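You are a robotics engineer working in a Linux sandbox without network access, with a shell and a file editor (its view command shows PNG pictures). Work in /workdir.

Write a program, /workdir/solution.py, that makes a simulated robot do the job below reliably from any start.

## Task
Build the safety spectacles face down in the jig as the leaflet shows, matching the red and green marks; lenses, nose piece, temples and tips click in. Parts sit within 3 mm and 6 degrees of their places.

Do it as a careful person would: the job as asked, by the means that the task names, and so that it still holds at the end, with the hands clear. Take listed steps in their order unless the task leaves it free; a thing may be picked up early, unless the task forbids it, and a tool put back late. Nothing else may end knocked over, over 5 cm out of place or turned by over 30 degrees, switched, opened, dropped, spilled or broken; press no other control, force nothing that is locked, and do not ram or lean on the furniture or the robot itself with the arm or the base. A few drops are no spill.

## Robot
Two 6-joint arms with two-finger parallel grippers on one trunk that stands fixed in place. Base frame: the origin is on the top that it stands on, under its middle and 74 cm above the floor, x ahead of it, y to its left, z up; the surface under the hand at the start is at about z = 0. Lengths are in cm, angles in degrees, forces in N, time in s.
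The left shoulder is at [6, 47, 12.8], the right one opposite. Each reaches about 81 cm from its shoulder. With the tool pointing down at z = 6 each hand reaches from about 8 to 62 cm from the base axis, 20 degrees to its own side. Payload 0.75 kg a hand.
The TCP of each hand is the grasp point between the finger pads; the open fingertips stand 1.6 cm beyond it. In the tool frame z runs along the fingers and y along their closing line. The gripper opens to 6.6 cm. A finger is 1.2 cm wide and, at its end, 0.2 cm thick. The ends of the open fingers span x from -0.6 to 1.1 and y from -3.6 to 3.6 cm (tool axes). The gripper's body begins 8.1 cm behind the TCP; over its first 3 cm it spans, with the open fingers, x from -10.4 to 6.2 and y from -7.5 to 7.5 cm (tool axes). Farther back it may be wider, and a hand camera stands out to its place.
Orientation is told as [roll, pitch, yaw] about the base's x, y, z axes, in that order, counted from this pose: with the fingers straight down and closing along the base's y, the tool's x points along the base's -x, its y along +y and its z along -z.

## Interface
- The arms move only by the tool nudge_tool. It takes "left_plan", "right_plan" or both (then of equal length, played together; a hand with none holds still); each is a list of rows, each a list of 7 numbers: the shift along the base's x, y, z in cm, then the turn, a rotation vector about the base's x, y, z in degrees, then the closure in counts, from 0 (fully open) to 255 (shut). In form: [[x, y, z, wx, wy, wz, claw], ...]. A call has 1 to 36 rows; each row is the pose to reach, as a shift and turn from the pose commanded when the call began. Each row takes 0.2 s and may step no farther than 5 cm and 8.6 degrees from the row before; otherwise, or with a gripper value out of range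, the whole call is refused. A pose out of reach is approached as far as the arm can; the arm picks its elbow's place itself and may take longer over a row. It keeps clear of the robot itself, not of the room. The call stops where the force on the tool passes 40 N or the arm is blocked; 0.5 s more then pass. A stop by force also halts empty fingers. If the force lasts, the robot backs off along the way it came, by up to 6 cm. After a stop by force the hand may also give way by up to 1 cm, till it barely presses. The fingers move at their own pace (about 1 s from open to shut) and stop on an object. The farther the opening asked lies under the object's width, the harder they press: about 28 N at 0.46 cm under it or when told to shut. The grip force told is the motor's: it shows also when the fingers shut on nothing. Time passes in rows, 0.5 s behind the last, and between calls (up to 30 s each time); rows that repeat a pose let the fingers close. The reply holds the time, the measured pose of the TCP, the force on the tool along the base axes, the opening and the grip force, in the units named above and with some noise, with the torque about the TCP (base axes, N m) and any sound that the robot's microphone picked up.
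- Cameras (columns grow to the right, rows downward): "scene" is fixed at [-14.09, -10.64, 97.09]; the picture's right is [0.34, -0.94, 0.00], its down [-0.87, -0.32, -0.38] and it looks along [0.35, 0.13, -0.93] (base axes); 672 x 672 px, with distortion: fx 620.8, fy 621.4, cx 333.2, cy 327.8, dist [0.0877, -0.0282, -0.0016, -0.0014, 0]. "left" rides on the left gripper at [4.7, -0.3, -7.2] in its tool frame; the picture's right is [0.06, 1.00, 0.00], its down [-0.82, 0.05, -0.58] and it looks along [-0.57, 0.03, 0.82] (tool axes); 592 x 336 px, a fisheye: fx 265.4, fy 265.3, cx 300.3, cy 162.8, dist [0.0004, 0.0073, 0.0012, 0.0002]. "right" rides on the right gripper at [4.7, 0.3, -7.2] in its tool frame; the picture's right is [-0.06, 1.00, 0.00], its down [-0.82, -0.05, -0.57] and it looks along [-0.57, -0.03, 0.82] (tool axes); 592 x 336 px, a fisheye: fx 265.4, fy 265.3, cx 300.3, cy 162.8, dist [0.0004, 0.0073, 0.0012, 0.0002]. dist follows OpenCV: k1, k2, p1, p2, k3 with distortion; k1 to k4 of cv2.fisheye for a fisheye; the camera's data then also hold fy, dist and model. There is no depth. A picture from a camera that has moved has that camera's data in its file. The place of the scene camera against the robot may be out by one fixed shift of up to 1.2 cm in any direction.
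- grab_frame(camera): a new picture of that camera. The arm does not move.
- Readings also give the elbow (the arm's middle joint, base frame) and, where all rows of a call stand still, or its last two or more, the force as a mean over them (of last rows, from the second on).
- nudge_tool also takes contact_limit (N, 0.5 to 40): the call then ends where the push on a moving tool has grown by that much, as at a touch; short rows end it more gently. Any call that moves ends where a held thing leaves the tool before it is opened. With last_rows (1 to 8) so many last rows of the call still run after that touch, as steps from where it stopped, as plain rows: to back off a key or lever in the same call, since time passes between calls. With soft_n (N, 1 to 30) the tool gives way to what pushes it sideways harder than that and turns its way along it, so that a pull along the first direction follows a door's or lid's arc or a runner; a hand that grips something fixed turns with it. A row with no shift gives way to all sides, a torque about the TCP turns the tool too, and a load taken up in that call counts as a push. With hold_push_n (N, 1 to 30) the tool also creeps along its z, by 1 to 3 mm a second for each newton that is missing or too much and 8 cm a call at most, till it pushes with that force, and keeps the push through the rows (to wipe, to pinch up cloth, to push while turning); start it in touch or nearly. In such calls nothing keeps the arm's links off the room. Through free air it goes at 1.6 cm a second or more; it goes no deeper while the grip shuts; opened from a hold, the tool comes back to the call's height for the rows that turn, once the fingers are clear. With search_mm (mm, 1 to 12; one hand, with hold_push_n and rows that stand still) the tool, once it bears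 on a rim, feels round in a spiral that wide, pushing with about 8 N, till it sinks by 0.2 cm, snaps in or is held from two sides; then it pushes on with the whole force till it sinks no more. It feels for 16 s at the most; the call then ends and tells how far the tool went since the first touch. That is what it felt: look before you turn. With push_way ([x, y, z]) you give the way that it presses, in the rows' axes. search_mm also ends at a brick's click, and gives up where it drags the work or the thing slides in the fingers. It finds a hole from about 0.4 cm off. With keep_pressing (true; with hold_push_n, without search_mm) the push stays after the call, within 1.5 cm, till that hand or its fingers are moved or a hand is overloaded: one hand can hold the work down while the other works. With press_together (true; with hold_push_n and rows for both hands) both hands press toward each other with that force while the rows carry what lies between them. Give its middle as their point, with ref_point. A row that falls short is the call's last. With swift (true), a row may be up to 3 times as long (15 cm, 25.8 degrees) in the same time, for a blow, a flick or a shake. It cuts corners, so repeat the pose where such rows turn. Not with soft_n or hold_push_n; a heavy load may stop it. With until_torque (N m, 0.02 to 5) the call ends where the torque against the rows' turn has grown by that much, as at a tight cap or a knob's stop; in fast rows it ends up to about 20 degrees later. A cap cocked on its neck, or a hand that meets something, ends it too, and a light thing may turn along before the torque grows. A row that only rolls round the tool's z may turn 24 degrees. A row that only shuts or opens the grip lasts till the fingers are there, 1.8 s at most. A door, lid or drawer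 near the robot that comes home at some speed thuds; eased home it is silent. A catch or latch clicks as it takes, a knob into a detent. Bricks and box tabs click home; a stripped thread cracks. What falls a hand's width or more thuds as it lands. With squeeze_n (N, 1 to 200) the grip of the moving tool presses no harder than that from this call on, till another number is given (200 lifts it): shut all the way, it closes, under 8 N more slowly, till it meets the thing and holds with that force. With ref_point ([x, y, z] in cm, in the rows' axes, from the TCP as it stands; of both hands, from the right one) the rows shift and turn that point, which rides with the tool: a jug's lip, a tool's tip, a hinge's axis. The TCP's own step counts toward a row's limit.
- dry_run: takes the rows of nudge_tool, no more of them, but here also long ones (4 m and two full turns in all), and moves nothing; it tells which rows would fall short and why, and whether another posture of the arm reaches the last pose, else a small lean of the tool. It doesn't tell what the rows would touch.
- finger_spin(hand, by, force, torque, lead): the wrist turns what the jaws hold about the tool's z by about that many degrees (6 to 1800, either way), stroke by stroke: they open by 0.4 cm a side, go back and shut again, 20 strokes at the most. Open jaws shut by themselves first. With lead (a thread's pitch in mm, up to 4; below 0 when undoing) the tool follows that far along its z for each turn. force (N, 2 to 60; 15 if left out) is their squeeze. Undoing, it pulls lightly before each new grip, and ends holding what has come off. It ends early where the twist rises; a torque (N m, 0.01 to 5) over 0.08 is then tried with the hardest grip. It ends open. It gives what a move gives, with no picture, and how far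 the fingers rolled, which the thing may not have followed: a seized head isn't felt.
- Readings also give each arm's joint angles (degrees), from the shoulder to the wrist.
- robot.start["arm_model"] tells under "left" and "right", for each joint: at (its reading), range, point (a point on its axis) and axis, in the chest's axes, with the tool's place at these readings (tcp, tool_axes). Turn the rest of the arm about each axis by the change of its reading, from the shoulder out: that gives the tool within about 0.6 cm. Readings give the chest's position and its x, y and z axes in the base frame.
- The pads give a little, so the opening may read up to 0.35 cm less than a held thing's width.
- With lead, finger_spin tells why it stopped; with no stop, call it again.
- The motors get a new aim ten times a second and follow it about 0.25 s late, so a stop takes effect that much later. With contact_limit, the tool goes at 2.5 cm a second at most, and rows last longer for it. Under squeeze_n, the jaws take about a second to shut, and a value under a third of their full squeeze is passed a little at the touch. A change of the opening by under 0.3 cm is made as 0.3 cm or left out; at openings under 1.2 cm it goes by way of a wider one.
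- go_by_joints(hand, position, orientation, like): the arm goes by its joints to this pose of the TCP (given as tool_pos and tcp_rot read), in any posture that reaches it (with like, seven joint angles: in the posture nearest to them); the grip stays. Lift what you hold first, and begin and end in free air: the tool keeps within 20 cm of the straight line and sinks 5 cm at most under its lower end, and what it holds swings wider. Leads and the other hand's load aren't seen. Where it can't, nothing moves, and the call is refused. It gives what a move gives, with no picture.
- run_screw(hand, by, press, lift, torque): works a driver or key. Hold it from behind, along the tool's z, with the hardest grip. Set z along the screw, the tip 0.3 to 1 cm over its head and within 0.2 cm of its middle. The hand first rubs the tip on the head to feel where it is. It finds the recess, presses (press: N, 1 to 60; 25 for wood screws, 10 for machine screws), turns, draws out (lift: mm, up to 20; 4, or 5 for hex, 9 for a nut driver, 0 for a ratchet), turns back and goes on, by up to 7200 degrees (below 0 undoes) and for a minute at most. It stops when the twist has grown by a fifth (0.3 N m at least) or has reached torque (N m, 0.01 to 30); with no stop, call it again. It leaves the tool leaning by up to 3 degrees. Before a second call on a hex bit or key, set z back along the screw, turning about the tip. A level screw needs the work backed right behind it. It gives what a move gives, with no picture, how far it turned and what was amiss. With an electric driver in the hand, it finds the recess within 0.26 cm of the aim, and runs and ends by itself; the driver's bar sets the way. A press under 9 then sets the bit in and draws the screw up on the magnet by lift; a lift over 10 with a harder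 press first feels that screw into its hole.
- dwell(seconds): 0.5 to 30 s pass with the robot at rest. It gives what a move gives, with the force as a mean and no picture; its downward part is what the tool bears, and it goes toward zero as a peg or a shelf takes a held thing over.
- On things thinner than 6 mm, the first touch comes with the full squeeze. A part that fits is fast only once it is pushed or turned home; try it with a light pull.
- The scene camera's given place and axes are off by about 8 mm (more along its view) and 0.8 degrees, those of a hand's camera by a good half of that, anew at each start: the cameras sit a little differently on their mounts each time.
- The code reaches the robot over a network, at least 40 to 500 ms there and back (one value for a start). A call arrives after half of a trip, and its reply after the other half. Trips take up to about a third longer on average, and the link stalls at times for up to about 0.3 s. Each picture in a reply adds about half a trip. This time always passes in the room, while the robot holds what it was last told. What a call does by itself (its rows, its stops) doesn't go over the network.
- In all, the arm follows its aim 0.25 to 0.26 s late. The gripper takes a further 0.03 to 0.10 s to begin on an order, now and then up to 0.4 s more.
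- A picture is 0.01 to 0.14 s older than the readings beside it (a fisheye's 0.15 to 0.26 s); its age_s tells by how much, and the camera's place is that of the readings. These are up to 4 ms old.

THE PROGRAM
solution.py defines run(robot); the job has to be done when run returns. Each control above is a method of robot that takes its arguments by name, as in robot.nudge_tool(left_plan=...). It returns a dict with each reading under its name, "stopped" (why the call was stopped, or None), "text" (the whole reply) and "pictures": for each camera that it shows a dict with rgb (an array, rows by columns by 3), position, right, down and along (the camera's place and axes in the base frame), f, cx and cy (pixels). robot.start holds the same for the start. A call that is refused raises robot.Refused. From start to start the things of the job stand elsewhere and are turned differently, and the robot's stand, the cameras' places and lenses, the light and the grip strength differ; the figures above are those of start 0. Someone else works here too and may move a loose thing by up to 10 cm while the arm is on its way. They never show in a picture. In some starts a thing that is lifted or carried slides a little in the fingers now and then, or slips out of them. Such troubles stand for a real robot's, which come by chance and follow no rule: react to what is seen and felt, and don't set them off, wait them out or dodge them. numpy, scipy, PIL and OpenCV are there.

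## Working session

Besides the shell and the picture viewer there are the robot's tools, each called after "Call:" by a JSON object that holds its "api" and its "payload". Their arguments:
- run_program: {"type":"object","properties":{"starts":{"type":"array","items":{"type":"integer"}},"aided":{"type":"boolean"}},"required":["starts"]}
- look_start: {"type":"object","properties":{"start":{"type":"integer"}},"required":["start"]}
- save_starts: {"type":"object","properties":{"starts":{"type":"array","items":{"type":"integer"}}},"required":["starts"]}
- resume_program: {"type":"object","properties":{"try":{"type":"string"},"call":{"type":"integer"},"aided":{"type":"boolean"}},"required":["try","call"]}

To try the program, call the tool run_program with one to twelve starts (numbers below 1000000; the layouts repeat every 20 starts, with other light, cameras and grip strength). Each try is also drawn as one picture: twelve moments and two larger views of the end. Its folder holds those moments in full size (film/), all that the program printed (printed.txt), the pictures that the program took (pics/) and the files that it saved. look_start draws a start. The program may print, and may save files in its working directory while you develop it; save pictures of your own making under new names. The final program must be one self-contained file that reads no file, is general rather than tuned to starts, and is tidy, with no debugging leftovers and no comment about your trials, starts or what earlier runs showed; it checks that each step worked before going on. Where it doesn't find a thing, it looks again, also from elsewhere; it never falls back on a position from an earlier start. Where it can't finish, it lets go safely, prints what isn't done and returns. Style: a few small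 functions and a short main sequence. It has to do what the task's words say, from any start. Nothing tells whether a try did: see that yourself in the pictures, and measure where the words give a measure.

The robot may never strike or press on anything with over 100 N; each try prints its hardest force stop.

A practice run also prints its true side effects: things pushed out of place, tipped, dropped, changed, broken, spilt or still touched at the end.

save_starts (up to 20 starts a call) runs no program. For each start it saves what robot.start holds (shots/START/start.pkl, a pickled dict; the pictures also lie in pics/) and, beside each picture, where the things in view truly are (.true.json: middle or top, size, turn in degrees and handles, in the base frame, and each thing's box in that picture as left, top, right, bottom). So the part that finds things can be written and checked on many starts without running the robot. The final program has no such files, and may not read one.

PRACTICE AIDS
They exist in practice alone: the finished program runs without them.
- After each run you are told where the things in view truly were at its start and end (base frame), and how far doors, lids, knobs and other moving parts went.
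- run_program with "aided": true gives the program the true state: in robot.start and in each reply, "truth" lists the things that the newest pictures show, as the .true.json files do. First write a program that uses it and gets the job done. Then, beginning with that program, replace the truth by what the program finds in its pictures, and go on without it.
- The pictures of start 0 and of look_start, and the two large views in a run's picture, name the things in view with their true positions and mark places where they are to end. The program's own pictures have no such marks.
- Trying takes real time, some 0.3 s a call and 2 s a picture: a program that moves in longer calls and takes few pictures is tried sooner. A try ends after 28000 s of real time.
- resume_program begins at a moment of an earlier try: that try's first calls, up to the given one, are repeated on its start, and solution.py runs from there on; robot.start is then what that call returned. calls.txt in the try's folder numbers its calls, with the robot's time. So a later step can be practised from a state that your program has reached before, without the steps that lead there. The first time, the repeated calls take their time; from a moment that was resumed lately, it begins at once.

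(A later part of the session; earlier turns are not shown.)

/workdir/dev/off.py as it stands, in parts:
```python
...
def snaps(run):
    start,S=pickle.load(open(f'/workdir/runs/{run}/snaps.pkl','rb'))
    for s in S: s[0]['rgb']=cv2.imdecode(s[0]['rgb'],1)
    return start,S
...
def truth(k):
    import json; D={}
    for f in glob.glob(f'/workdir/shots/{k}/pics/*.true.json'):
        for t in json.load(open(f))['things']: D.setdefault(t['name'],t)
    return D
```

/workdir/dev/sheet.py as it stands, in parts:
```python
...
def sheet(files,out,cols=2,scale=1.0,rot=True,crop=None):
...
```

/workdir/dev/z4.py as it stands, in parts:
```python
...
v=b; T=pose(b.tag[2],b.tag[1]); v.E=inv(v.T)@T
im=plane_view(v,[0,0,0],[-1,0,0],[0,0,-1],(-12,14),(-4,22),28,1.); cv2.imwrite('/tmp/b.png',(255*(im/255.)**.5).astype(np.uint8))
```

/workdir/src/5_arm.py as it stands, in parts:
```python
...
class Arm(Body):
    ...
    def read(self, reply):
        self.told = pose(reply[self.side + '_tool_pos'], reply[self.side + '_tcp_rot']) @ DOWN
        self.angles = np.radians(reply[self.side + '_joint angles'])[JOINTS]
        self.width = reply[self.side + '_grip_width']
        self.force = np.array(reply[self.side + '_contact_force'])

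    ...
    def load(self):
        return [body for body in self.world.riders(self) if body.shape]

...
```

```bash
cd /workdir && cat src/5_arm.py src/6_setup.py
```

```text
# ---------------------------------------------------------------- arms

JOINTS = [0, 1, 3, 4, 5, 6]
UPPER_ARM, FOREARM, HAND, REACH = np.array([5.95, 0, 30]), 30., 20., 59.
LIMITS = np.radians([(-150, 150), (-95, 69), (15, 165), (-150, 150), (12, 120), (-168, 168)]).T
SLACK = np.array([.12, .9, .3, .25, .25, .25])  # degrees that a joint lets its aim run ahead before it follows
PAD = np.array([.33, 0, 1.7])  # the middle of the fingertips' ends in the tool frame
FULL_WIDTH = 6.6


def hold(point, turn=(0, 0, 0)):
    """The tool's pose with its fingertips at that point."""
    return pose(point, turn) @ DOWN @ pose(-PAD)


class JointOffsets(Body):
    """True less told joint angles, in radians."""

    def __init__(self, world, name):
        super().__init__(world, name, None)
        self.angles = np.zeros(6)

    def correct(self, errors):
        self.angles = self.angles + errors


class Arm(Body):
    """An arm's geometry with its gripper and camera; T is the tool's true pose."""

    def __init__(self, start, world, side):
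        model = start['arm_model'][side]
        self.world, self.side = world, side
        self.shoulder = np.add(model['point'][1], start['chest position'])
        self.signs = np.where([1, 0, 0, 1, 0, 1], np.sign(model['axis'][0][2]), 1)
        self.fingers, self.gripper = {s: finger_shape(s) for s in (1, -1)}, gripper_shape()
        self.read(start)
        self.offsets = JointOffsets(world, side + ' joints')
        super().__init__(world, side + ' hand', self.told)
        effect = np.zeros((len(world.cov), 6))
        effect[self.offsets.slot], effect[self.slot] = np.eye(6), self.twists(self.angles)
        effect *= np.radians([.8, .8, 1, 2.5, 2, 2.5])
        world.cov += effect @ effect.T
        world.loosen(self, .1, .2)
        eye = View(start['pictures'][side]).T
        self.told_mount = inv(self.told) @ eye
        self.camera = world.put(Body(world, side + ' camera', eye), self, eye)
        world.loosen(self.camera, .35, .45)

    def read(self, reply):
        self.told = pose(reply[self.side + '_tool_pos'], reply[self.side + '_tcp_rot']) @ DOWN
        self.angles = np.radians(reply[self.side + '_joint angles'])[JOINTS]
        self.width = reply[self.side + '_grip_width']
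        self.force = np.array(reply[self.side + '_contact_force'])

    def links(self, angles):
        """The frame after each joint, with the number of the axis that it turns about."""
        T = np.eye(4)
        for offset, axis, angle in zip((self.shoulder, 0, UPPER_ARM, (0, 0, FOREARM), 0, 0), (2, 1, 1, 2, 1, 2),
                                       angles * self.signs):
            link, i, j = np.eye(4), (axis + 1) % 3, (axis + 2) % 3
            link[:3, 3], link[[i, i, j, j], [i, j, i, j]] = offset, (np.cos(angle), -np.sin(angle), np.sin(angle), np.cos(angle))
            T = T @ link
            yield T, axis

    def tool(self, angles):
        return list(self.links(angles))[-1][0] @ pose((0, 0, HAND))

    def twists(self, angles):
        return np.transpose([adjoint(T)[:, 3 + axis] for T, axis in self.links(angles)]) * self.signs

    def jacobian(self):
        """Shift and turn of the tool, in cm and degrees, for a degree of each joint."""
        twists = adjoint(pose(-self.told[:3, 3])) @ self.twists(self.angles)
        return np.vstack([np.radians(twists[:3]), twists[3:]])

    def posture(self, T, spare=0.):
        """The told joint angles that put the tool truly at T; None if that is out of reach or too near the mast."""
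        wrist = apply(T, (0, 0, -HAND)) - self.shoulder
        upper, span, out = norm(UPPER_ARM), norm(wrist), norm(wrist[:2])
        nearest = self.shoulder[:2] + wrist[:2] * np.clip(-self.shoulder[:2] @ wrist[:2] / out ** 2, 0, 1)
        if not 16 < span < upper + FOREARM or out < 10 or norm(nearest) < 8:
            return None
        crook, swing = np.arctan2(UPPER_ARM[0], UPPER_ARM[2]), np.arctan2(wrist[1], wrist[0])
        lean = np.arctan2(out, wrist[2]) - np.arccos((upper ** 2 + span ** 2 - FOREARM ** 2) / (2 * upper * span)) - crook
        bend = np.arccos((span ** 2 - upper ** 2 - FOREARM ** 2) / (2 * upper * FOREARM)) + crook
        turn = Rotation.from_euler('ZY', (swing, lean + bend)).inv() * Rotation.from_matrix(T[:3, :3])
        angles = np.r_[swing, lean, bend, turn.as_euler('ZYZ')] * self.signs - self.offsets.angles
        span = np.sqrt(upper ** 2 + FOREARM ** 2 + 2 * upper * FOREARM * np.cos(angles[2] - crook))
        inside = (angles > LIMITS[0] + spare / 20) & (angles < LIMITS[1] - spare / 20)
        return angles if inside.all() and span < REACH - spare else None

    def follow(self, told, angles):
        """Carries the hand, and what rides on it, from that earlier reading to the present one."""
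        before, after = (self.tool(q + self.offsets.angles) @ inv(self.tool(q)) @ T
                         for T, q in ((told, angles), (self.told, self.angles)))
        step = after @ inv(before)
        self.world.move(self, step, self.offsets, self.twists(self.angles + self.offsets.angles)
                        - adjoint(step) @ self.twists(angles + self.offsets.angles))
        way = gap(self.told, told)
        far = min(1, norm(way[:3]) / 15 + norm(way[3:]) / 45) ** .5
        self.world.loosen(self, .012 + .08 * far, .05 + .15 * far)

    def jaws(self, width):
        return [(shape, pose((0, s * width / 2, 0))) for s, shape in self.fingers.items()]

    def solids(self):
        return [(shape, self.T @ T) for shape, T in self.jaws(self.width)]

    def load(self):
        return [body for body in self.world.riders(self) if body.shape]

    def bulk(self, width):
        """The gripper at that opening with what it holds, in the tool frame."""
        return Bulk(self.jaws(width) + [(self.gripper, np.eye(4))] + [(b.shape, inv(self.T) @ b.T) for b in self.load()])

    def obstacles(self, *but):
        return Bulk([(b.shape, b.T) for b in self.world.bodies if b.shape and b not in [*self.load(), *but]])

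    def route(self, goal):
        """Postures that lead to the goal clear of things, by as small a detour as is found."""
        obstacles, bulk, end = self.obstacles(), self.bulk(self.width), self.posture(goal)
        ends = [(T, obstacles.room(bulk, T, 2.5) - .15) for T in (self.T, goal)]
        for spread in np.linspace(0, 1.5, 200 * (end is not None)):
            stops = [self.angles, end]
            for T, _ in ends if spread else ():
                up, inward, back = self.world.random.uniform((0, -.05, -2), (20, .3, 8)) * min(1, spread + .15)
                stops.insert(-1, self.posture(pose((0, 0, up) + inward * (self.shoulder - T[:3, 3]) * (1, 1, 0) - (back, 0, 0)) @ T))
            if any(stop is None for stop in stops):
                continue
            legs = [np.linspace(a, b, int(norm((b - a) * (28, 28, 24, 17, 17, 17))) + 2) for a, b in zip(stops, stops[1:])]
            poses = (self.tool(q + self.offsets.angles) for q in self.world.random.permutation(np.vstack(legs)))
            if all(obstacles.room(bulk, T, 2.6) > min(2.5 - spread, *(room + .15 * norm(gap(T, E)[:3]) for E, room in ends))
                   for T in poses):
                return np.vstack(legs)
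        raise Trouble('no clear way for the %s hand' % self.side)


class Hand(Arm):
    """Moves an arm and looks through its camera."""

    def __init__(self, robot, world, side):
        super().__init__(robot.start, world, side)
        self.robot, self.claw, self.parked, self.clicks = robot, 0, False, 0
        self.lag = np.zeros(6)  # how far each joint's aim is ahead within its slack
        self.lead = np.zeros(6)  # how far the tool's aim is ahead, slack included

    def picture(self):
        view = View(self.robot.grab_frame(camera=self.side)['pictures'][self.side])
        before, self.told = self.told, view.T @ inv(self.told_mount)
        self.follow(before, self.angles)
        return view

    def look(self, *watched):
        """Takes a picture; what the hand holds and the watched parts may turn out to have shifted."""
        view = self.picture()
        doubts = [(b, ((.25, .03, .25), (1, 7, 1), self.T @ pose(PAD))) for b in self.load() if b.base is self]
        doubts += [(b, (.25, 2.5)) for b in watched]
        things = [b for b in self.world.bodies if b.shape and b.tracked]
        self.world.observe(view, self.camera, things, doubts)
        return view

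    def play(self, rows, **options):
        """Runs rows of shift and turn from the present aim, and notes how far the tool now lags behind it."""
        told, angles, lag = self.told, self.angles, self.jacobian() @ self.lag
        plan = [[*map(float, row), self.claw] for row in rows]
        reply = self.robot.nudge_tool(**{self.side + '_plan': plan}, **options)
        self.read(reply)
        self.follow(told, angles)
        short = np.array(rows[-1]) - gap(self.told, told)
        self.lag = np.clip(np.linalg.lstsq(self.jacobian(), lag + short, rcond=1e-3)[0], -SLACK, SLACK)
        self.lead = self.lead + short
        self.stopped, self.parked = reply['stopped'], False
        self.clicks += 'snap' in str(reply.get('heard')) or 'click' in str(reply.get('heard'))
        if self.stopped:
            self.lag, self.lead = np.zeros(6), np.zeros(6)
        self.reply = reply

    def shift(self, way):
        """Moves the aim by a shift and a turn."""
        way = np.r_[way, np.zeros(6 - len(way))]
        rows = int(max(norm(way[:3]) / 2, norm(way[3:]) / 6)) + 1
        self.play([way * k / rows for k in range(1, min(rows, 36) + 1)])

    def grip(self, width):
        """Opens or shuts the fingers to that width."""
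        self.claw = int(np.clip(255 * (1 - width / FULL_WIDTH), 0, 255))
        self.play([np.zeros(6)] * 4)

    def step(self, way):
        """Moves by a shift and a turn, taking up the slack of the joints that have to turn back."""
        jacobian = self.jacobian()
        turns = np.linalg.lstsq(jacobian, way, rcond=1e-3)[0]
        wanted = SLACK * np.clip(turns / (.08 + .05 * SLACK), -1, 1)
        self.shift(way + jacobian @ np.where((wanted - self.lag) * turns > 0, wanted - self.lag, 0))

    def go(self, goal, within=.4, point=PAD, tries=10):
        """Brings the tool straight to a pose, till the given point of it lies within that of its place (per axis)."""
        for _ in range(tries):
            way, miss = gap(goal, self.T), apply(goal, point) - apply(self.T, point)
            if (abs(miss) < within).all() and norm(way[3:]) < 1 + 4 * np.min(within):
                self.lead = self.jacobian() @ self.lag
                return True
            self.step(way)
            if self.stopped or norm((self.lead - self.jacobian() @ self.lag)[:3]) > 2:
                self.relax()
                break
        return False

    def relax(self):
        """Takes back what the aim has run ahead since the hand last stood free, so that it presses no more."""
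        self.shift(-.9 * self.lead)

    def travel(self, goal, within=.6):
        """Takes the tool to a pose by a clear way."""
        poses = [self.tool(q) for q in self.route(goal)]
        for k in range(0, len(poses) - 1, 24):
            self.play([gap(T, poses[k]) for T in poses[k + 1:k + 25]])
            self.lead = self.jacobian() @ self.lag
            if self.stopped:
                raise Trouble('the %s hand was %s' % (self.side, self.stopped))
        self.go(goal, within, tries=4)


# ---------------------------------------------------------------- the cell

class Part(Body):
    """A part of the spectacles. Its shape is None while it is not known where it lies."""

    def __init__(self, world, name, model):
        super().__init__(world, name, np.eye(4))
        self.model, self.kind = model, name.split()[-1]


class Cell:
    """The robot's two hands, the bench and the parts."""

    def __init__(self, robot):
        self.robot, self.world = robot, World()
        world = self.world
        self.hands = [Hand(robot, world, side) for side in ('left', 'right')]
        self.overhead = Body(world, 'scene camera', View(robot.start['pictures']['scene']).T)
        world.loosen(self.overhead, .7, .6)
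        Body(world, 'stand', np.eye(4), stand_shape()).tracked = False
        self.bench = Body(world, 'bench', pose((26, 0, 0)), bench_shape())
        world.loosen(self.bench, (6, 9, .1), (.05, .05, 1))
        self.leaflet = Body(world, 'leaflet', np.eye(4))
        self.parts = {'nose': Part(world, 'nose', nose_shape())}
        self.expect('frame', frame_shape(), (-3.5, 25.02, 2.4), (.4, .3, .03), (.5, .5, 2))
        for colour, side in SIDES.items():
            self.expect(colour + ' lens', lens_shape(colour), (6, 25.02 + 5 * side, 2.6), (1, 1, .2), (10, 10, 6))
            self.expect(colour + ' temple', temple_shape(colour), (4.97, -20.02 + 2.5 * side, .6), .03, (.5, 1, 1))
            self.expect(colour + ' shield', shield_shape(), (-2.5, -20.02 + 2.5 * side, 1.43), .02, (.5, .5, 2))
            self.expect(colour + ' tip', tip_shape(), (5.03, -30.02 - 2.5 * side, 1.43), .03, (1, 3, 2))

    def expect(self, name, model, place, shift, turn):
        part = self.parts[name] = Part(self.world, name, model)
        self.world.put(part, self.bench, self.bench.T @ pose(place)).shape = model
        self.world.loosen(part, shift, turn)

    def settle(self):
        """Finds the bench and the leaflet in the start's pictures."""
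        world, leaflet = self.world, self.leaflet
        views = [(View(self.robot.start['pictures'][name]), camera)
                 for name, camera in (('scene', self.overhead), *((h.side, h.camera) for h in self.hands))]
        for (view, camera), fingers in zip(views, ([], *([h] for h in self.hands))):
            world.fit(view, camera, fingers + [self.bench])
        world.put(leaflet, self.bench, self.bench.T @ pose((16, -6, 0))).shape = leaflet_shape()
        known = world.remember()
        world.loosen(leaflet, (3, 6, .2), (.3, 1, 12))
        for view, camera in views:
            world.fit(view, camera, [leaflet])
        found = leaflet.T
        world.recall(known)
        leaflet.T, leaflet.tracked = found, False

    def park(self, hand):
        if not hand.parked:
            side = np.sign(hand.shoulder[1])
            hand.travel(hold((27, 44 * side, 24), (0, 0, -20 * side)), 2)
            hand.parked = True

    def use(self, hand):
        """Clears the bench for this hand."""
        for other in self.hands:
            if other is not hand:
                self.park(other)
        return hand

    def look_at(self, target, distance, earlier=None):
        """Brings the nearer hand's camera to see a point, from another side than the earlier camera did."""
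        hand = self.use(min(self.hands, key=lambda h: norm(h.shoulder - target) + 6 * h.parked))
        if hand.width < FULL_WIDTH - .5:
            hand.grip(FULL_WIDTH)
        eye = (inv(hand.T) @ hand.camera.T)[:3, 3]
        obstacles, bulk, choices = hand.obstacles(), hand.bulk(hand.width), []
        for yaw in range(0, 360, 20):
            for pitch in (15, 0, -15, -30):
                T = pose(target, (0, pitch, yaw)) @ DOWN @ pose(-eye - distance * np.array([-.37, 0, .93]))
                angles, sight = hand.posture(T, .5), apply(T, eye) - target
                if angles is None or earlier is not None and norm(apply(T, eye) - earlier) < .5 * distance:
                    continue
                hidden = obstacles.distance(target + np.linspace(3 / distance, 1, 30)[:, None] * sight, 1) < .5
                choices.append((norm(angles - hand.angles) + abs(pitch) / 40 + 3 * hidden + 20 * (2 - obstacles.room(bulk, T, 2)), T))
        if not choices:
            raise Trouble('a place is out of sight')
        hand.travel(min(choices, key=lambda choice: choice[0])[1], 1.2)
        return hand, hand.look()
```

```bash
cd /workdir && cat dev/mk.sh dev/dbg.py dev/emb.py dev/off.py dev/ov.py dev/sheet.py dev/x2.py
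```

```text
cd /workdir; cat src/*.py dev/dbg.py "$@" > solution.py; python -c "import ast;ast.parse(open('solution.py').read())"

import pickle as _pk, time as _tm
np.set_printoptions(precision=2, suppress=True, linewidth=200)
SNAPS = []; VERBOSE = True
def world_state(w): return dict(cov=w.cov.copy(), bodies={b.name: (None if b.T is None else b.T.copy(), getattr(b, 'base', None) and b.base.name, getattr(b, 'angles', None), getattr(b, 'width', None), b.match, b.shape is not None) for b in w.bodies})
_fit = World.fit
_vinit = View.__init__
def vinit(s, p): _vinit(s, p); s.pic = p
View.__init__ = vinit
def fit(w, view, camera, bodies):
    before = world_state(w); t = _tm.process_time(); _fit(w, view, camera, bodies)
    pic = dict(view.pic); pic['rgb'] = cv2.imencode('.png', np.asarray(pic['rgb'], np.uint8))[1]
    SNAPS.append((pic, camera.name, [b.name for b in bodies], before, world_state(w)))
    VERBOSE and print('  look', len(SNAPS) - 1, camera.name[:5], '%.1fs' % (_tm.process_time() - t), ' '.join('%s:%.2f' % (''.join(x[:3] for x in b.name.split()), b.match) for b in bodies if b.match is not None and (b.match < .8 or b.name in ('bench', 'frame') or getattr(b.base, 'side', 0))))
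World.fit = fit
MARKS = {}; TRUTH = {}
class Counted:
    def __init__(s, robot, start=None, n=0): s.robot, s.n, s.Refused = robot, n, robot.Refused; s.start = start or robot.start
    def __getattr__(s, k):
        def call(**kw):
            s.n += 1; r = getattr(s.robot, k)(**kw)
            for t in r.get('truth') or []: TRUTH[t['name']] = t
            return r
        return call
def mark(c, name):
    extra = {b.name: {k: v for k, v in vars(b).items() if isinstance(v, (np.ndarray, int, float, str, bool, np.floating, np.integer)) and k != 'slot'} for b in c.world.bodies}
    MARKS[name] = (c.robot.n, world_state(c.world), extra); print('MARK', name, c.robot.n)
def dump(robot): _pk.dump((dict(robot.start), SNAPS), open('snaps.pkl', 'wb')); _pk.dump(MARKS, open('marks.pkl', 'wb')); _pk.dump(TRUTH, open('truth.pkl', 'wb'))
def resume(robot):
    import base64, zlib
    start, (n, st, extra) = _pk.loads(zlib.decompress(base64.b64decode(STATE)))
    c = Cell(Counted(robot, start, n)); D = {b.name: b for b in c.world.bodies}; c.world.cov = st['cov']
    for name, b in D.items():
        vars(b).update(extra[name]); b.base = D.get(st['bodies'][name][1])
    return c
def rel(a, b):
    T = inv(a.T if hasattr(a, 'T') and not isinstance(a, np.ndarray) else a) @ (b if isinstance(b, np.ndarray) else b.T)
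    return np.r_[T[:3, 3], Rotation.from_matrix(T[:3, :3]).as_euler('xyz', degrees=True)]
import sys,pickle,zlib,base64,numpy as np
run,name=sys.argv[1:3]
start=pickle.load(open(f'/workdir/runs/{run}/snaps.pkl','rb'))[0]; m=pickle.load(open(f'/workdir/runs/{run}/marks.pkl','rb'))[name]
for p in start['pictures'].values(): p['rgb']=np.zeros((8,8,3),np.uint8)
open('/workdir/dev/state.py','w').write('STATE = %r\n'%base64.b64encode(zlib.compress(pickle.dumps((start,m)))))
print('resume',run,'call',m[0])
import glob,sys,pickle,os
sys.path.insert(0,'/workdir/dev')
for f in sorted(glob.glob('/workdir/src/*.py')): exec(compile(open(f).read(),f,'exec'))
exec(open('/workdir/dev/dbg.py').read())
from sheet import sheet
class Fake:
    def __init__(s,start): s.start=start
def overlay(w,view,camera,s=2,bodies=None):
    im=cv2.resize(np.ascontiguousarray(np.asarray(view.pic['rgb'])[...,::-1]),None,fx=s,fy=s,interpolation=cv2.INTER_CUBIC)
    for b in bodies or w.bodies:
        g=b.solids() and w.sight(view,camera,b)
        if not g: continue
        miss,clear=view.locate(g[1],g[2],g[3],2)
        for p,m,c in zip(g[1],miss,clear): cv2.circle(im,tuple(np.round(((p+.5)*s-.5)*16).astype(int).tolist()),13,(255,0,255) if c>0 and abs(m)<1 else (0,255,255),-1,cv2.LINE_AA,4)
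    return im
def restore(w,st):
    D={b.name:b for b in w.bodies}; w.cov=st['cov'].copy()
    for n,(T,base,ang,width,match,known) in st['bodies'].items():
        b=D[n]; b.T=None if T is None else T.copy(); b.base=D.get(base); b.match=match
        if hasattr(b,'model'): b.shape=b.model if known else None
        if n=='leaflet': b.shape=(b.shape or leaflet_shape()) if known else None; b.tracked=False
        if ang is not None: b.angles=ang
        if width is not None: b.width=width
    return D
def snaps(run):
    start,S=pickle.load(open(f'/workdir/runs/{run}/snaps.pkl','rb'))
    for s in S: s[0]['rgb']=cv2.imdecode(s[0]['rgb'],1)
    return start,S
def shot(k): return pickle.load(open(f'/workdir/shots/{k}/start.pkl','rb'))
def truth(k):
    import json; D={}
    for f in glob.glob(f'/workdir/shots/{k}/pics/*.true.json'):
        for t in json.load(open(f))['things']: D.setdefault(t['name'],t)
    return D
exec(open('/workdir/dev/off.py').read())
def load_cell(run):
    start,S=snaps(run); c=Cell(Fake(start)); return c,S
if __name__=='__main__':
    run=sys.argv[1]; cols=int(sys.argv[2]); s=float(sys.argv[3]); crop=[int(x*s) for x in eval(sys.argv[4])] if sys.argv[4]!='-' else None
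    c,S=load_cell(run); ims=[]
    for a in sys.argv[5:]:
        k=int(a.strip('br')); pic,cam,names,before,after=S[k]; D=restore(c.world,before if 'b' in a else after); v=View(pic)
        im=overlay(c.world,v,D[cam],s,[c.overhead] if 'r' in a else None)
        if crop: im=im[crop[1]:crop[3],crop[0]:crop[2]]
        if v.fisheye: im=im[::-1,::-1].copy()
        cv2.putText(im,a+' '+cam[0],(4,16),0,.55,(0,255,255),2); ims.append(im)
    sheet(ims,'/tmp/a.png',cols,1.,rot=False)
import sys,cv2,numpy as np,glob
def sheet(files,out,cols=2,scale=1.0,rot=True,crop=None):
    ims=[]
    for f in files:
        im=cv2.imread(f) if isinstance(f,str) else f
        if crop: im=im[crop[1]:crop[3],crop[0]:crop[2]]
        if rot and im.shape[0]!=672: im=im[::-1,::-1]
        im=cv2.resize(im,None,fx=scale,fy=scale,interpolation=cv2.INTER_CUBIC)
        if isinstance(f,str): cv2.putText(im,f.split('/')[-1][:-4],(4,14),0,0.5,(0,255,255),1)
        ims.append(im)
    h=max(i.shape[0] for i in ims); w=max(i.shape[1] for i in ims)
    rows=(len(ims)+cols-1)//cols
    S=np.zeros((rows*h,cols*w,3),np.uint8)
    for k,im in enumerate(ims): S[k//cols*h:k//cols*h+im.shape[0],k%cols*w:k%cols*w+im.shape[1]]=im
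    cv2.imwrite(out,S)
if __name__=='__main__':
    sheet(sys.argv[4:],sys.argv[1],int(sys.argv[2]),float(sys.argv[3]))
def run(robot):
    global VERBOSE; VERBOSE = False
    robot = Counted(robot); c = Cell(robot); c.settle()
    try:
        for h in c.hands: c.park(h)
        c.world.fit(View(robot.grab_frame(camera='scene')['pictures']['scene']), c.overhead, [c.bench])
        spots = np.array([(15, -10, 1), (36, -8, 1), (36, -36, 1), (15, -28, 1), (15, 8, 1)], float)
        for s in spots:
            if 'nose piece' not in TRUTH: c.look_at(s, 28)
        N = np.array(TRUTH['nose piece']['centre'])
        c.look_at(spots[norm(spots - N).argmin()], 28)
        for T in (N + (.7, -.5, 0), c.parts['green lens'].T[:3, 3], c.parts['red lens'].T[:3, 3]):
            h, v = c.look_at(T, 16); c.look_at(T, 16, h.camera.T[:3, 3])
    finally: dump(robot)
```

View /workdir/start0/pics/000_scene.png

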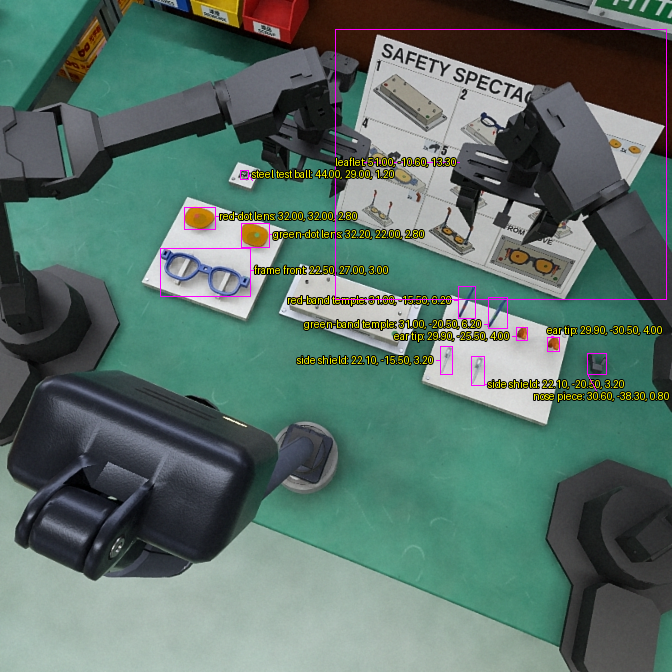

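```bash
cd /workdir && cat > dev/f0.py <<'E'
exec(open('/workdir/dev/off.py').read())
ims=[]
for k in (1,2,3,5,6,7,12,13,15):
    start,S=snaps(f'021_start{k}')
    T=pickle.load(open(f'/workdir/runs/021_start{k}/truth.pkl','rb'))
    print(k,len(S),T['nose piece'])
    for i in (-7,-6,-5):
        im=np.ascontiguousarray(S[i][0]['rgb'][::-1,::-1,::-1]); cv2.putText(im,f'{k}:{i}',(4,16),0,.55,(0,255,255),2); ims.append(im)
sheet(ims[:15],'/tmp/a.png',3,1.,rot=False)
sheet(ims[15:],'/tmp/b.png',3,1.,rot=False)
E
python dev/f0.py
```

```text
1 14 {'name': 'nose piece', 'centre': [24.8, -0.4, 1.1], 'size': [2.7, 3.0, 2.0], 'yaw': 101.0, 'tilt': 6, 'foot_top_z': [-0.1, 2.3]}
2 14 {'name': 'nose piece', 'centre': [42.7, -44.0, 0.8], 'size': [2.7, 3.0, 2.0], 'yaw': -57.0, 'tilt': 14, 'foot_top_z': [-0.5, 2.1]}
3 14 {'name': 'nose piece', 'centre': [34.0, -34.7, 1.0], 'size': [2.7, 3.0, 2.0], 'yaw': 94.0, 'tilt': 38, 'foot_top_z': [-0.8, 2.8]}
5 14 {'name': 'nose piece', 'centre': [15.4, -4.2, 1.2], 'size': [2.7, 3.0, 2.0], 'yaw': -42.0, 'tilt': 34, 'foot_top_z': [-0.5, 2.8]}
6 14 {'name': 'nose piece', 'centre': [14.0, -19.9, 1.1], 'size': [2.7, 3.0, 2.0], 'yaw': 115.0, 'tilt': 90, 'foot_top_z': [-0.5, 2.7]}
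7 14 {'name': 'nose piece', 'centre': [36.7, 1.9, 1.0], 'size': [2.7, 3.0, 2.0], 'yaw': -170.0, 'tilt': 38, 'foot_top_z': [-0.8, 2.8]}
12 14 {'name': 'nose piece', 'centre': [8.6, 4.8, 0.8], 'size': [2.7, 3.0, 2.0], 'yaw': -158.0, 'tilt': 14, 'foot_top_z': [-0.5, 2.1]}
13 15 {'name': 'nose piece', 'centre': [2.8, -10.6, 0.8], 'size': [2.7, 3.0, 2.0], 'yaw': -126.0, 'tilt': 14, 'foot_top_z': [-0.5, 2.1]}
15 14 {'name': 'nose piece', 'centre': [15.7, 7.7, 0.8], 'size': [2.7, 3.0, 2.0], 'yaw': -101.0, 'tilt': 14, 'foot_top_z': [-0.5, 2.1]}
```

View /tmp/a.png

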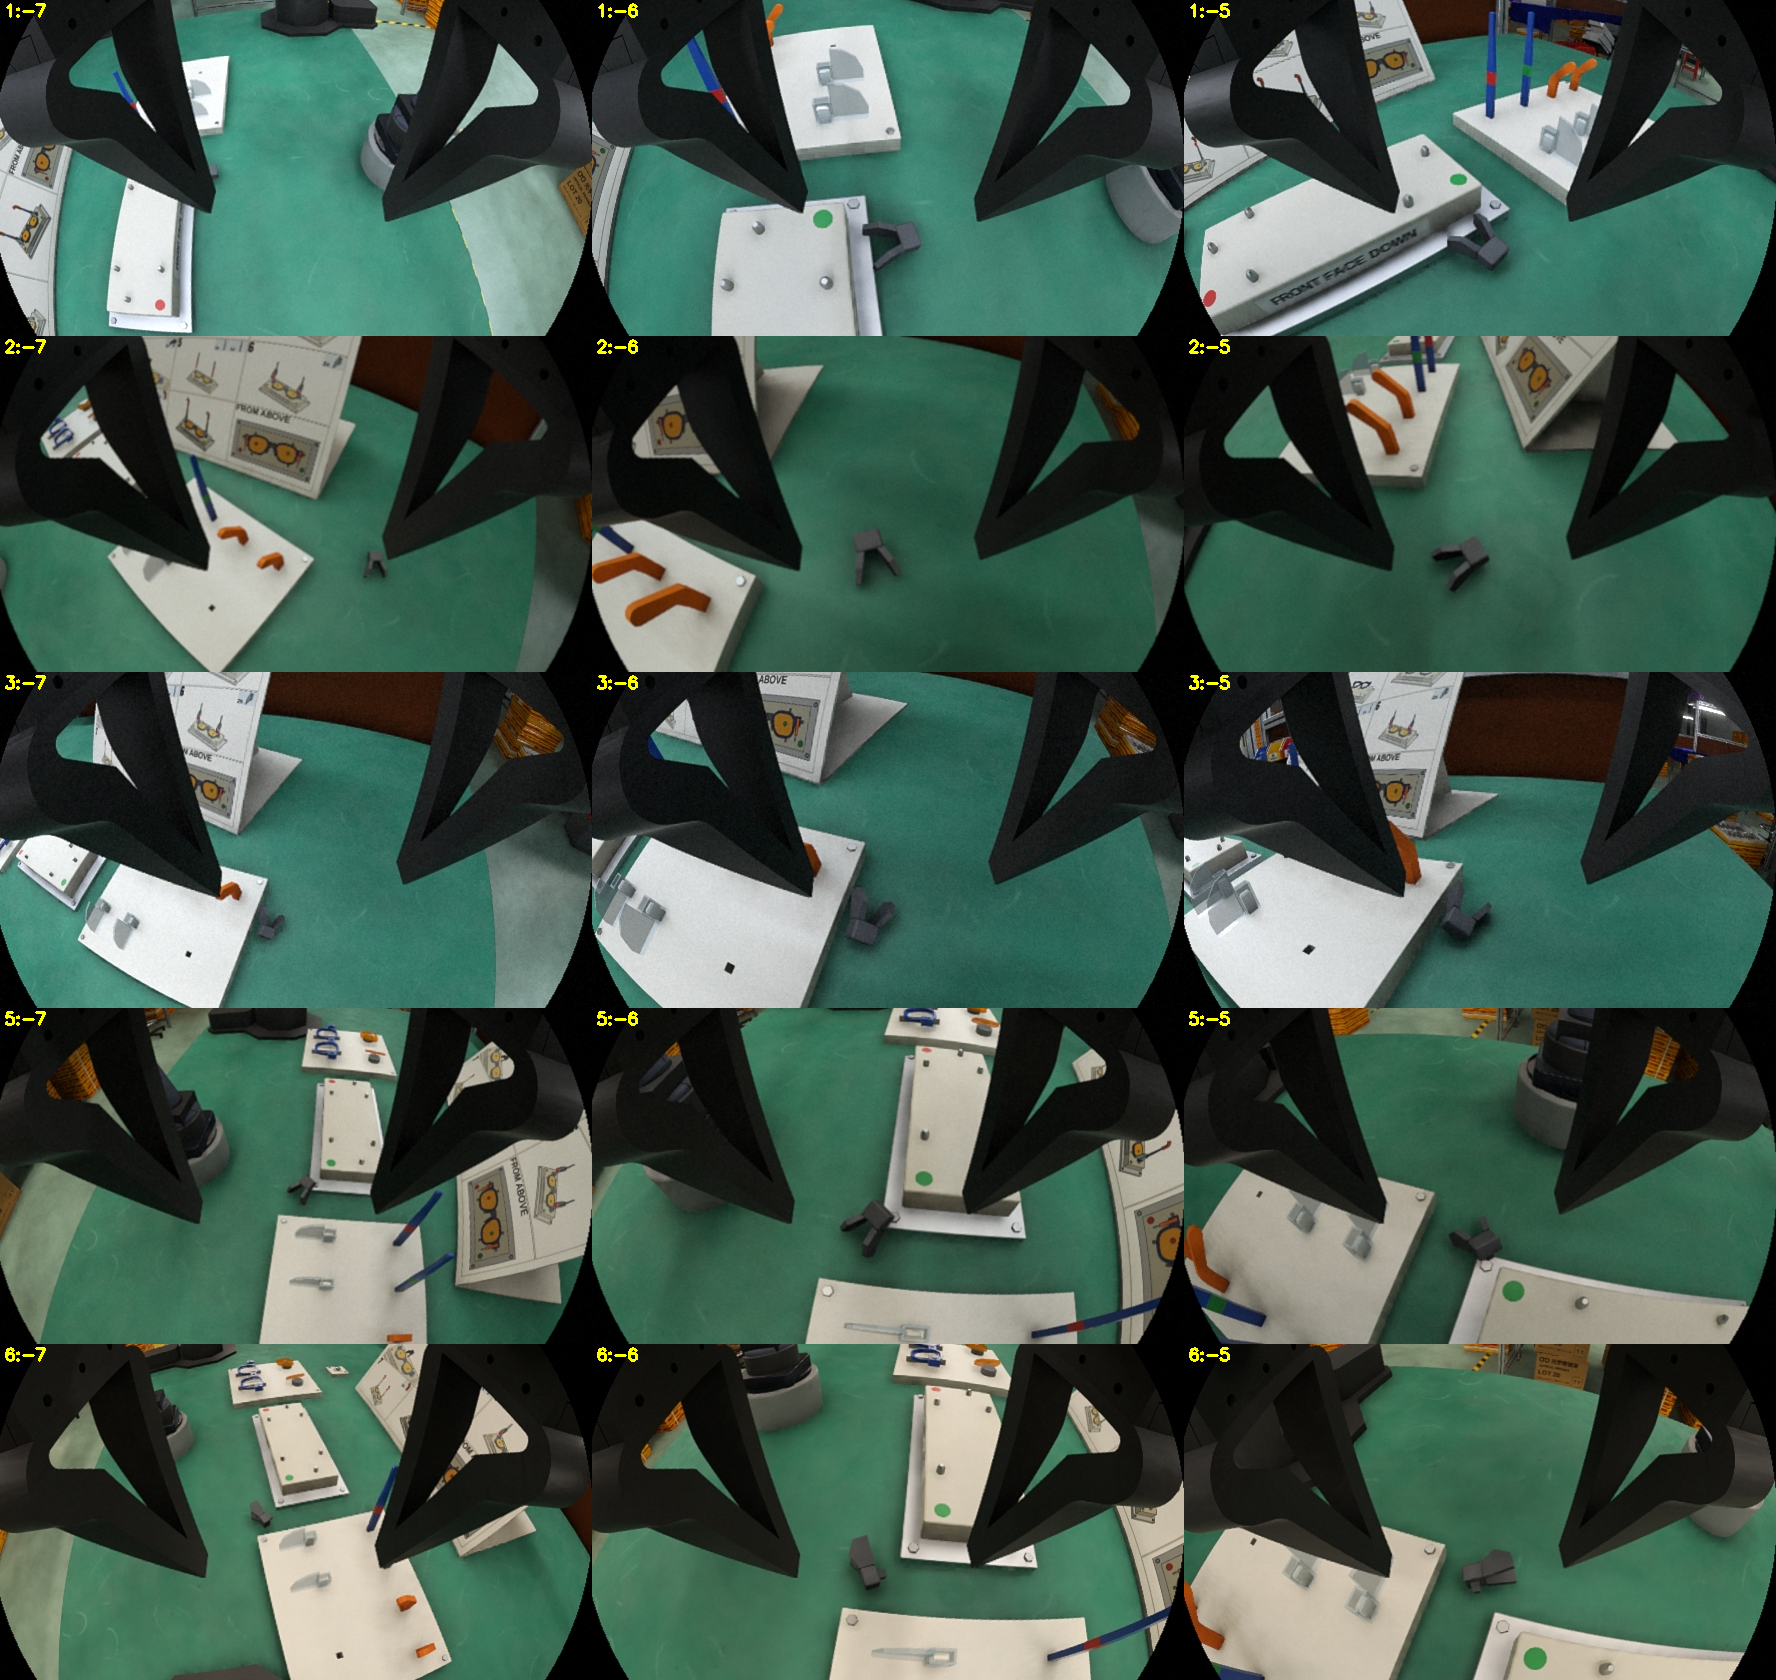

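```bash
cd /workdir && cat dev/x0.py dev/x1.py; ls dev/old dev/old/*; cat runs/021_start1/calls.txt | head -50
```

```text
def hold(point, turn): return pose(point, turn) @ DOWN @ pose(-PAD)
def up(T, h): return pose((0, 0, h)) @ T
def carry(hand, part, goal): return goal @ inv(part.T) @ hand.T
def say(tag, h, *a):
    r = h.reply; print(tag, 't', r['time_s'], 'w', h.width, 'F', h.force, (r['stopped'] or '')[:75], *[v for k, v in r.items() if not k.startswith(('left', 'right', 'chest', 'time', 'text', 'truth', 'pictures', 'stopped'))], *a)
def setup(robot):
    c = Cell(robot); w = c.world; s = robot.start
    w.fit(View(s['pictures']['scene']), c.overhead, [c.bench])
    for h in c.hands.values(): w.fit(View(s['pictures'][h.side]), h.camera, [h, c.bench])
    return c
def pick(c, h, part, grip, width, hover=(5, 1.5)):
    w = c.world
    for k, z in enumerate(hover):
        h.go(up(part.T @ grip, z), .5)
        h.look()
        if k == 0: h.grip(width + 1.5)
    ok = h.go(part.T @ grip, .1, tries=20); say('at grip', h, ok, rel(part.T @ grip, h)); h.look()
    h.grip(0); h.play([np.zeros(6)] * 2); part.base = h
    w.loosen(part, (.03, .08, .03), (1.5, 1, 1.5), h.T @ pose(PAD)); h.look(); say('shut', h, rel(part.T @ grip, h), rel(c.bench, part))
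def frame_in(c):
    w = c.world; L, R = c.hands['left'], c.hands['right']; B = c.bench; F = c.parts['frame']
    R.go(B.T @ hold((-2, -27, 20), (0, -20, 0)), 1.5); R.look()
    L.go(B.T @ hold((-2, 25, 17), (0, -10, -45)), 1.5); L.look()
    grip = hold((BRIDGE_X, 0, .17), (0, -12, -90))
    pick(c, L, F, grip, 1.26)
    L.go(up(L.T, 5), 1); L.look(); say('lifted', L, rel(F.T @ grip, L))
    seat = lambda z: B.T @ pose((0, 0, 3.01 + z))
    for z, tol in ((4, .6), (1.2, .2), (.9, (.05, .05, .2))):
        ok = L.go(carry(L, F, seat(z)), tol, tries=20); L.look(); say('over', L, ok, rel(seat(0), F))
    for k in range(5):
        L.step(gap(carry(L, F, seat(max(rel(seat(0), F)[2] - .35, -.2))), L.T)); say('down', L, rel(seat(0), F))
    print('lead', L.lead); L.relax(); say('relaxed', L, rel(seat(0), F))
    L.look(); say('seated', L, rel(seat(0), F))
    F.base = B; L.grip(2.6); say('open', L, rel(F.T @ grip, L)); w.loosen(F, .05, .5); L.go(up(L.T, 4), 1); L.grip(6.6); L.look(F); say('left', L, rel(seat(0), F))
    L.go(B.T @ hold((-2, 20, 17), (0, -10, -45)), 1.5)
def tipof(h, P): return apply(inv(h.T) @ P.T, (0, 0, 0))
def run(robot):
    robot = Counted(robot); c = setup(robot)
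    try:
        frame_in(c); mark(c, 'frame')
        w = c.world; L, R = c.hands['left'], c.hands['right']; B = c.bench; F = c.parts['frame']; P = c.parts['green temple']
        R.go(B.T @ hold((1, -7, 17), (0, -30, 0)), 1); R.go(B.T @ hold((1, -7.2, 8), (0, -30, 0)), 1); R.look(); print(rel(B, F))
        R.go(B.T @ hold((0, -10, 17), (0, -30, 0)), 1)
        grip = hold((.35, 0, 3.6), (0, -35, 0))
        R.go(B.T @ hold((0, -22.5, 17), (0, -35, 0)), 1); R.grip(3.5)
        R.go(pose((-4, 0, 4)) @ P.T @ grip, .5); R.look()
        pick(c, R, P, grip, .4, (2.5, 1))
        for z in (.8, 1, 3): R.step(np.r_[0, 0, z, 0, 0, 0]); say('lift', R, rel(B, P))
        R.look(); say('lifted', R, rel(P.T @ grip, R))
        R.go(carry(R, P, B.T @ pose((1, -20, 8))), 1); R.go(carry(R, P, B.T @ pose((1, -7.2, 8))), 1); R.look()
        # the other camera looks at its end
        L.go(B.T @ hold((1, -3.5, 8.5), (0, -45, -90)), 1); L.look(); print(rel(P.T @ grip, R))
        seat = lambda z: F.T @ pose((SOCKET_X, -SOCKET_Y, 1.095 + z))
        for z, tol in ((1.2, .2), (.3, (.04, .04, .15))):
            ok = R.go(carry(R, P, seat(z)), tol, apply(inv(R.T) @ P.T, (0, 0, 0)), tries=30); R.look(); say('over', R, ok, rel(seat(0), P)); L.look(); say('over', R, ok, rel(seat(0), P))
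        mark(c, 'hover')
    finally: dump(robot)
dev/old:
src1

dev/old/src1:
1_math.py
2_shapes.py
3_view.py
4_world.py
5_arm.py
6_setup.py
1 7.6 s nudge_tool
2 9.6 s nudge_tool
3 15.2 s nudge_tool
4 19.6 s nudge_tool
5 19.8 s grab_frame
6 25.8 s nudge_tool
7 28.9 s nudge_tool
8 29.2 s grab_frame
9 34.9 s nudge_tool
10 35.2 s grab_frame
11 41.2 s nudge_tool
12 42.2 s nudge_tool
13 43.1 s nudge_tool
14 43.3 s grab_frame
15 49.3 s nudge_tool
16 49.6 s grab_frame
17 55.8 s nudge_tool
18 56.8 s nudge_tool
19 57.0 s grab_frame
20 60.5 s nudge_tool
21 60.7 s grab_frame
22 67.0 s nudge_tool
23 67.9 s nudge_tool
24 68.1 s grab_frame
```

```bash
cd /workdir && cat > dev/f0.py <<'E'
exec(open('/workdir/dev/off.py').read())
ims=[]
for k in (1,2,3,5,6,7,12,13,15):
    start,S=snaps(f'021_start{k}')
    for i in (-4,-3,-2,-1):
        im=np.ascontiguousarray(S[i][0]['rgb'][::-1,::-1,::-1])[130:310,180:420].copy(); cv2.putText(im,f'{k}:{i}',(4,16),0,.55,(0,255,255),2); ims.append(im)
sheet(ims,'/tmp/a.png',8,.9,rot=False)
E
python dev/f0.py
```

```text
(no output)
```

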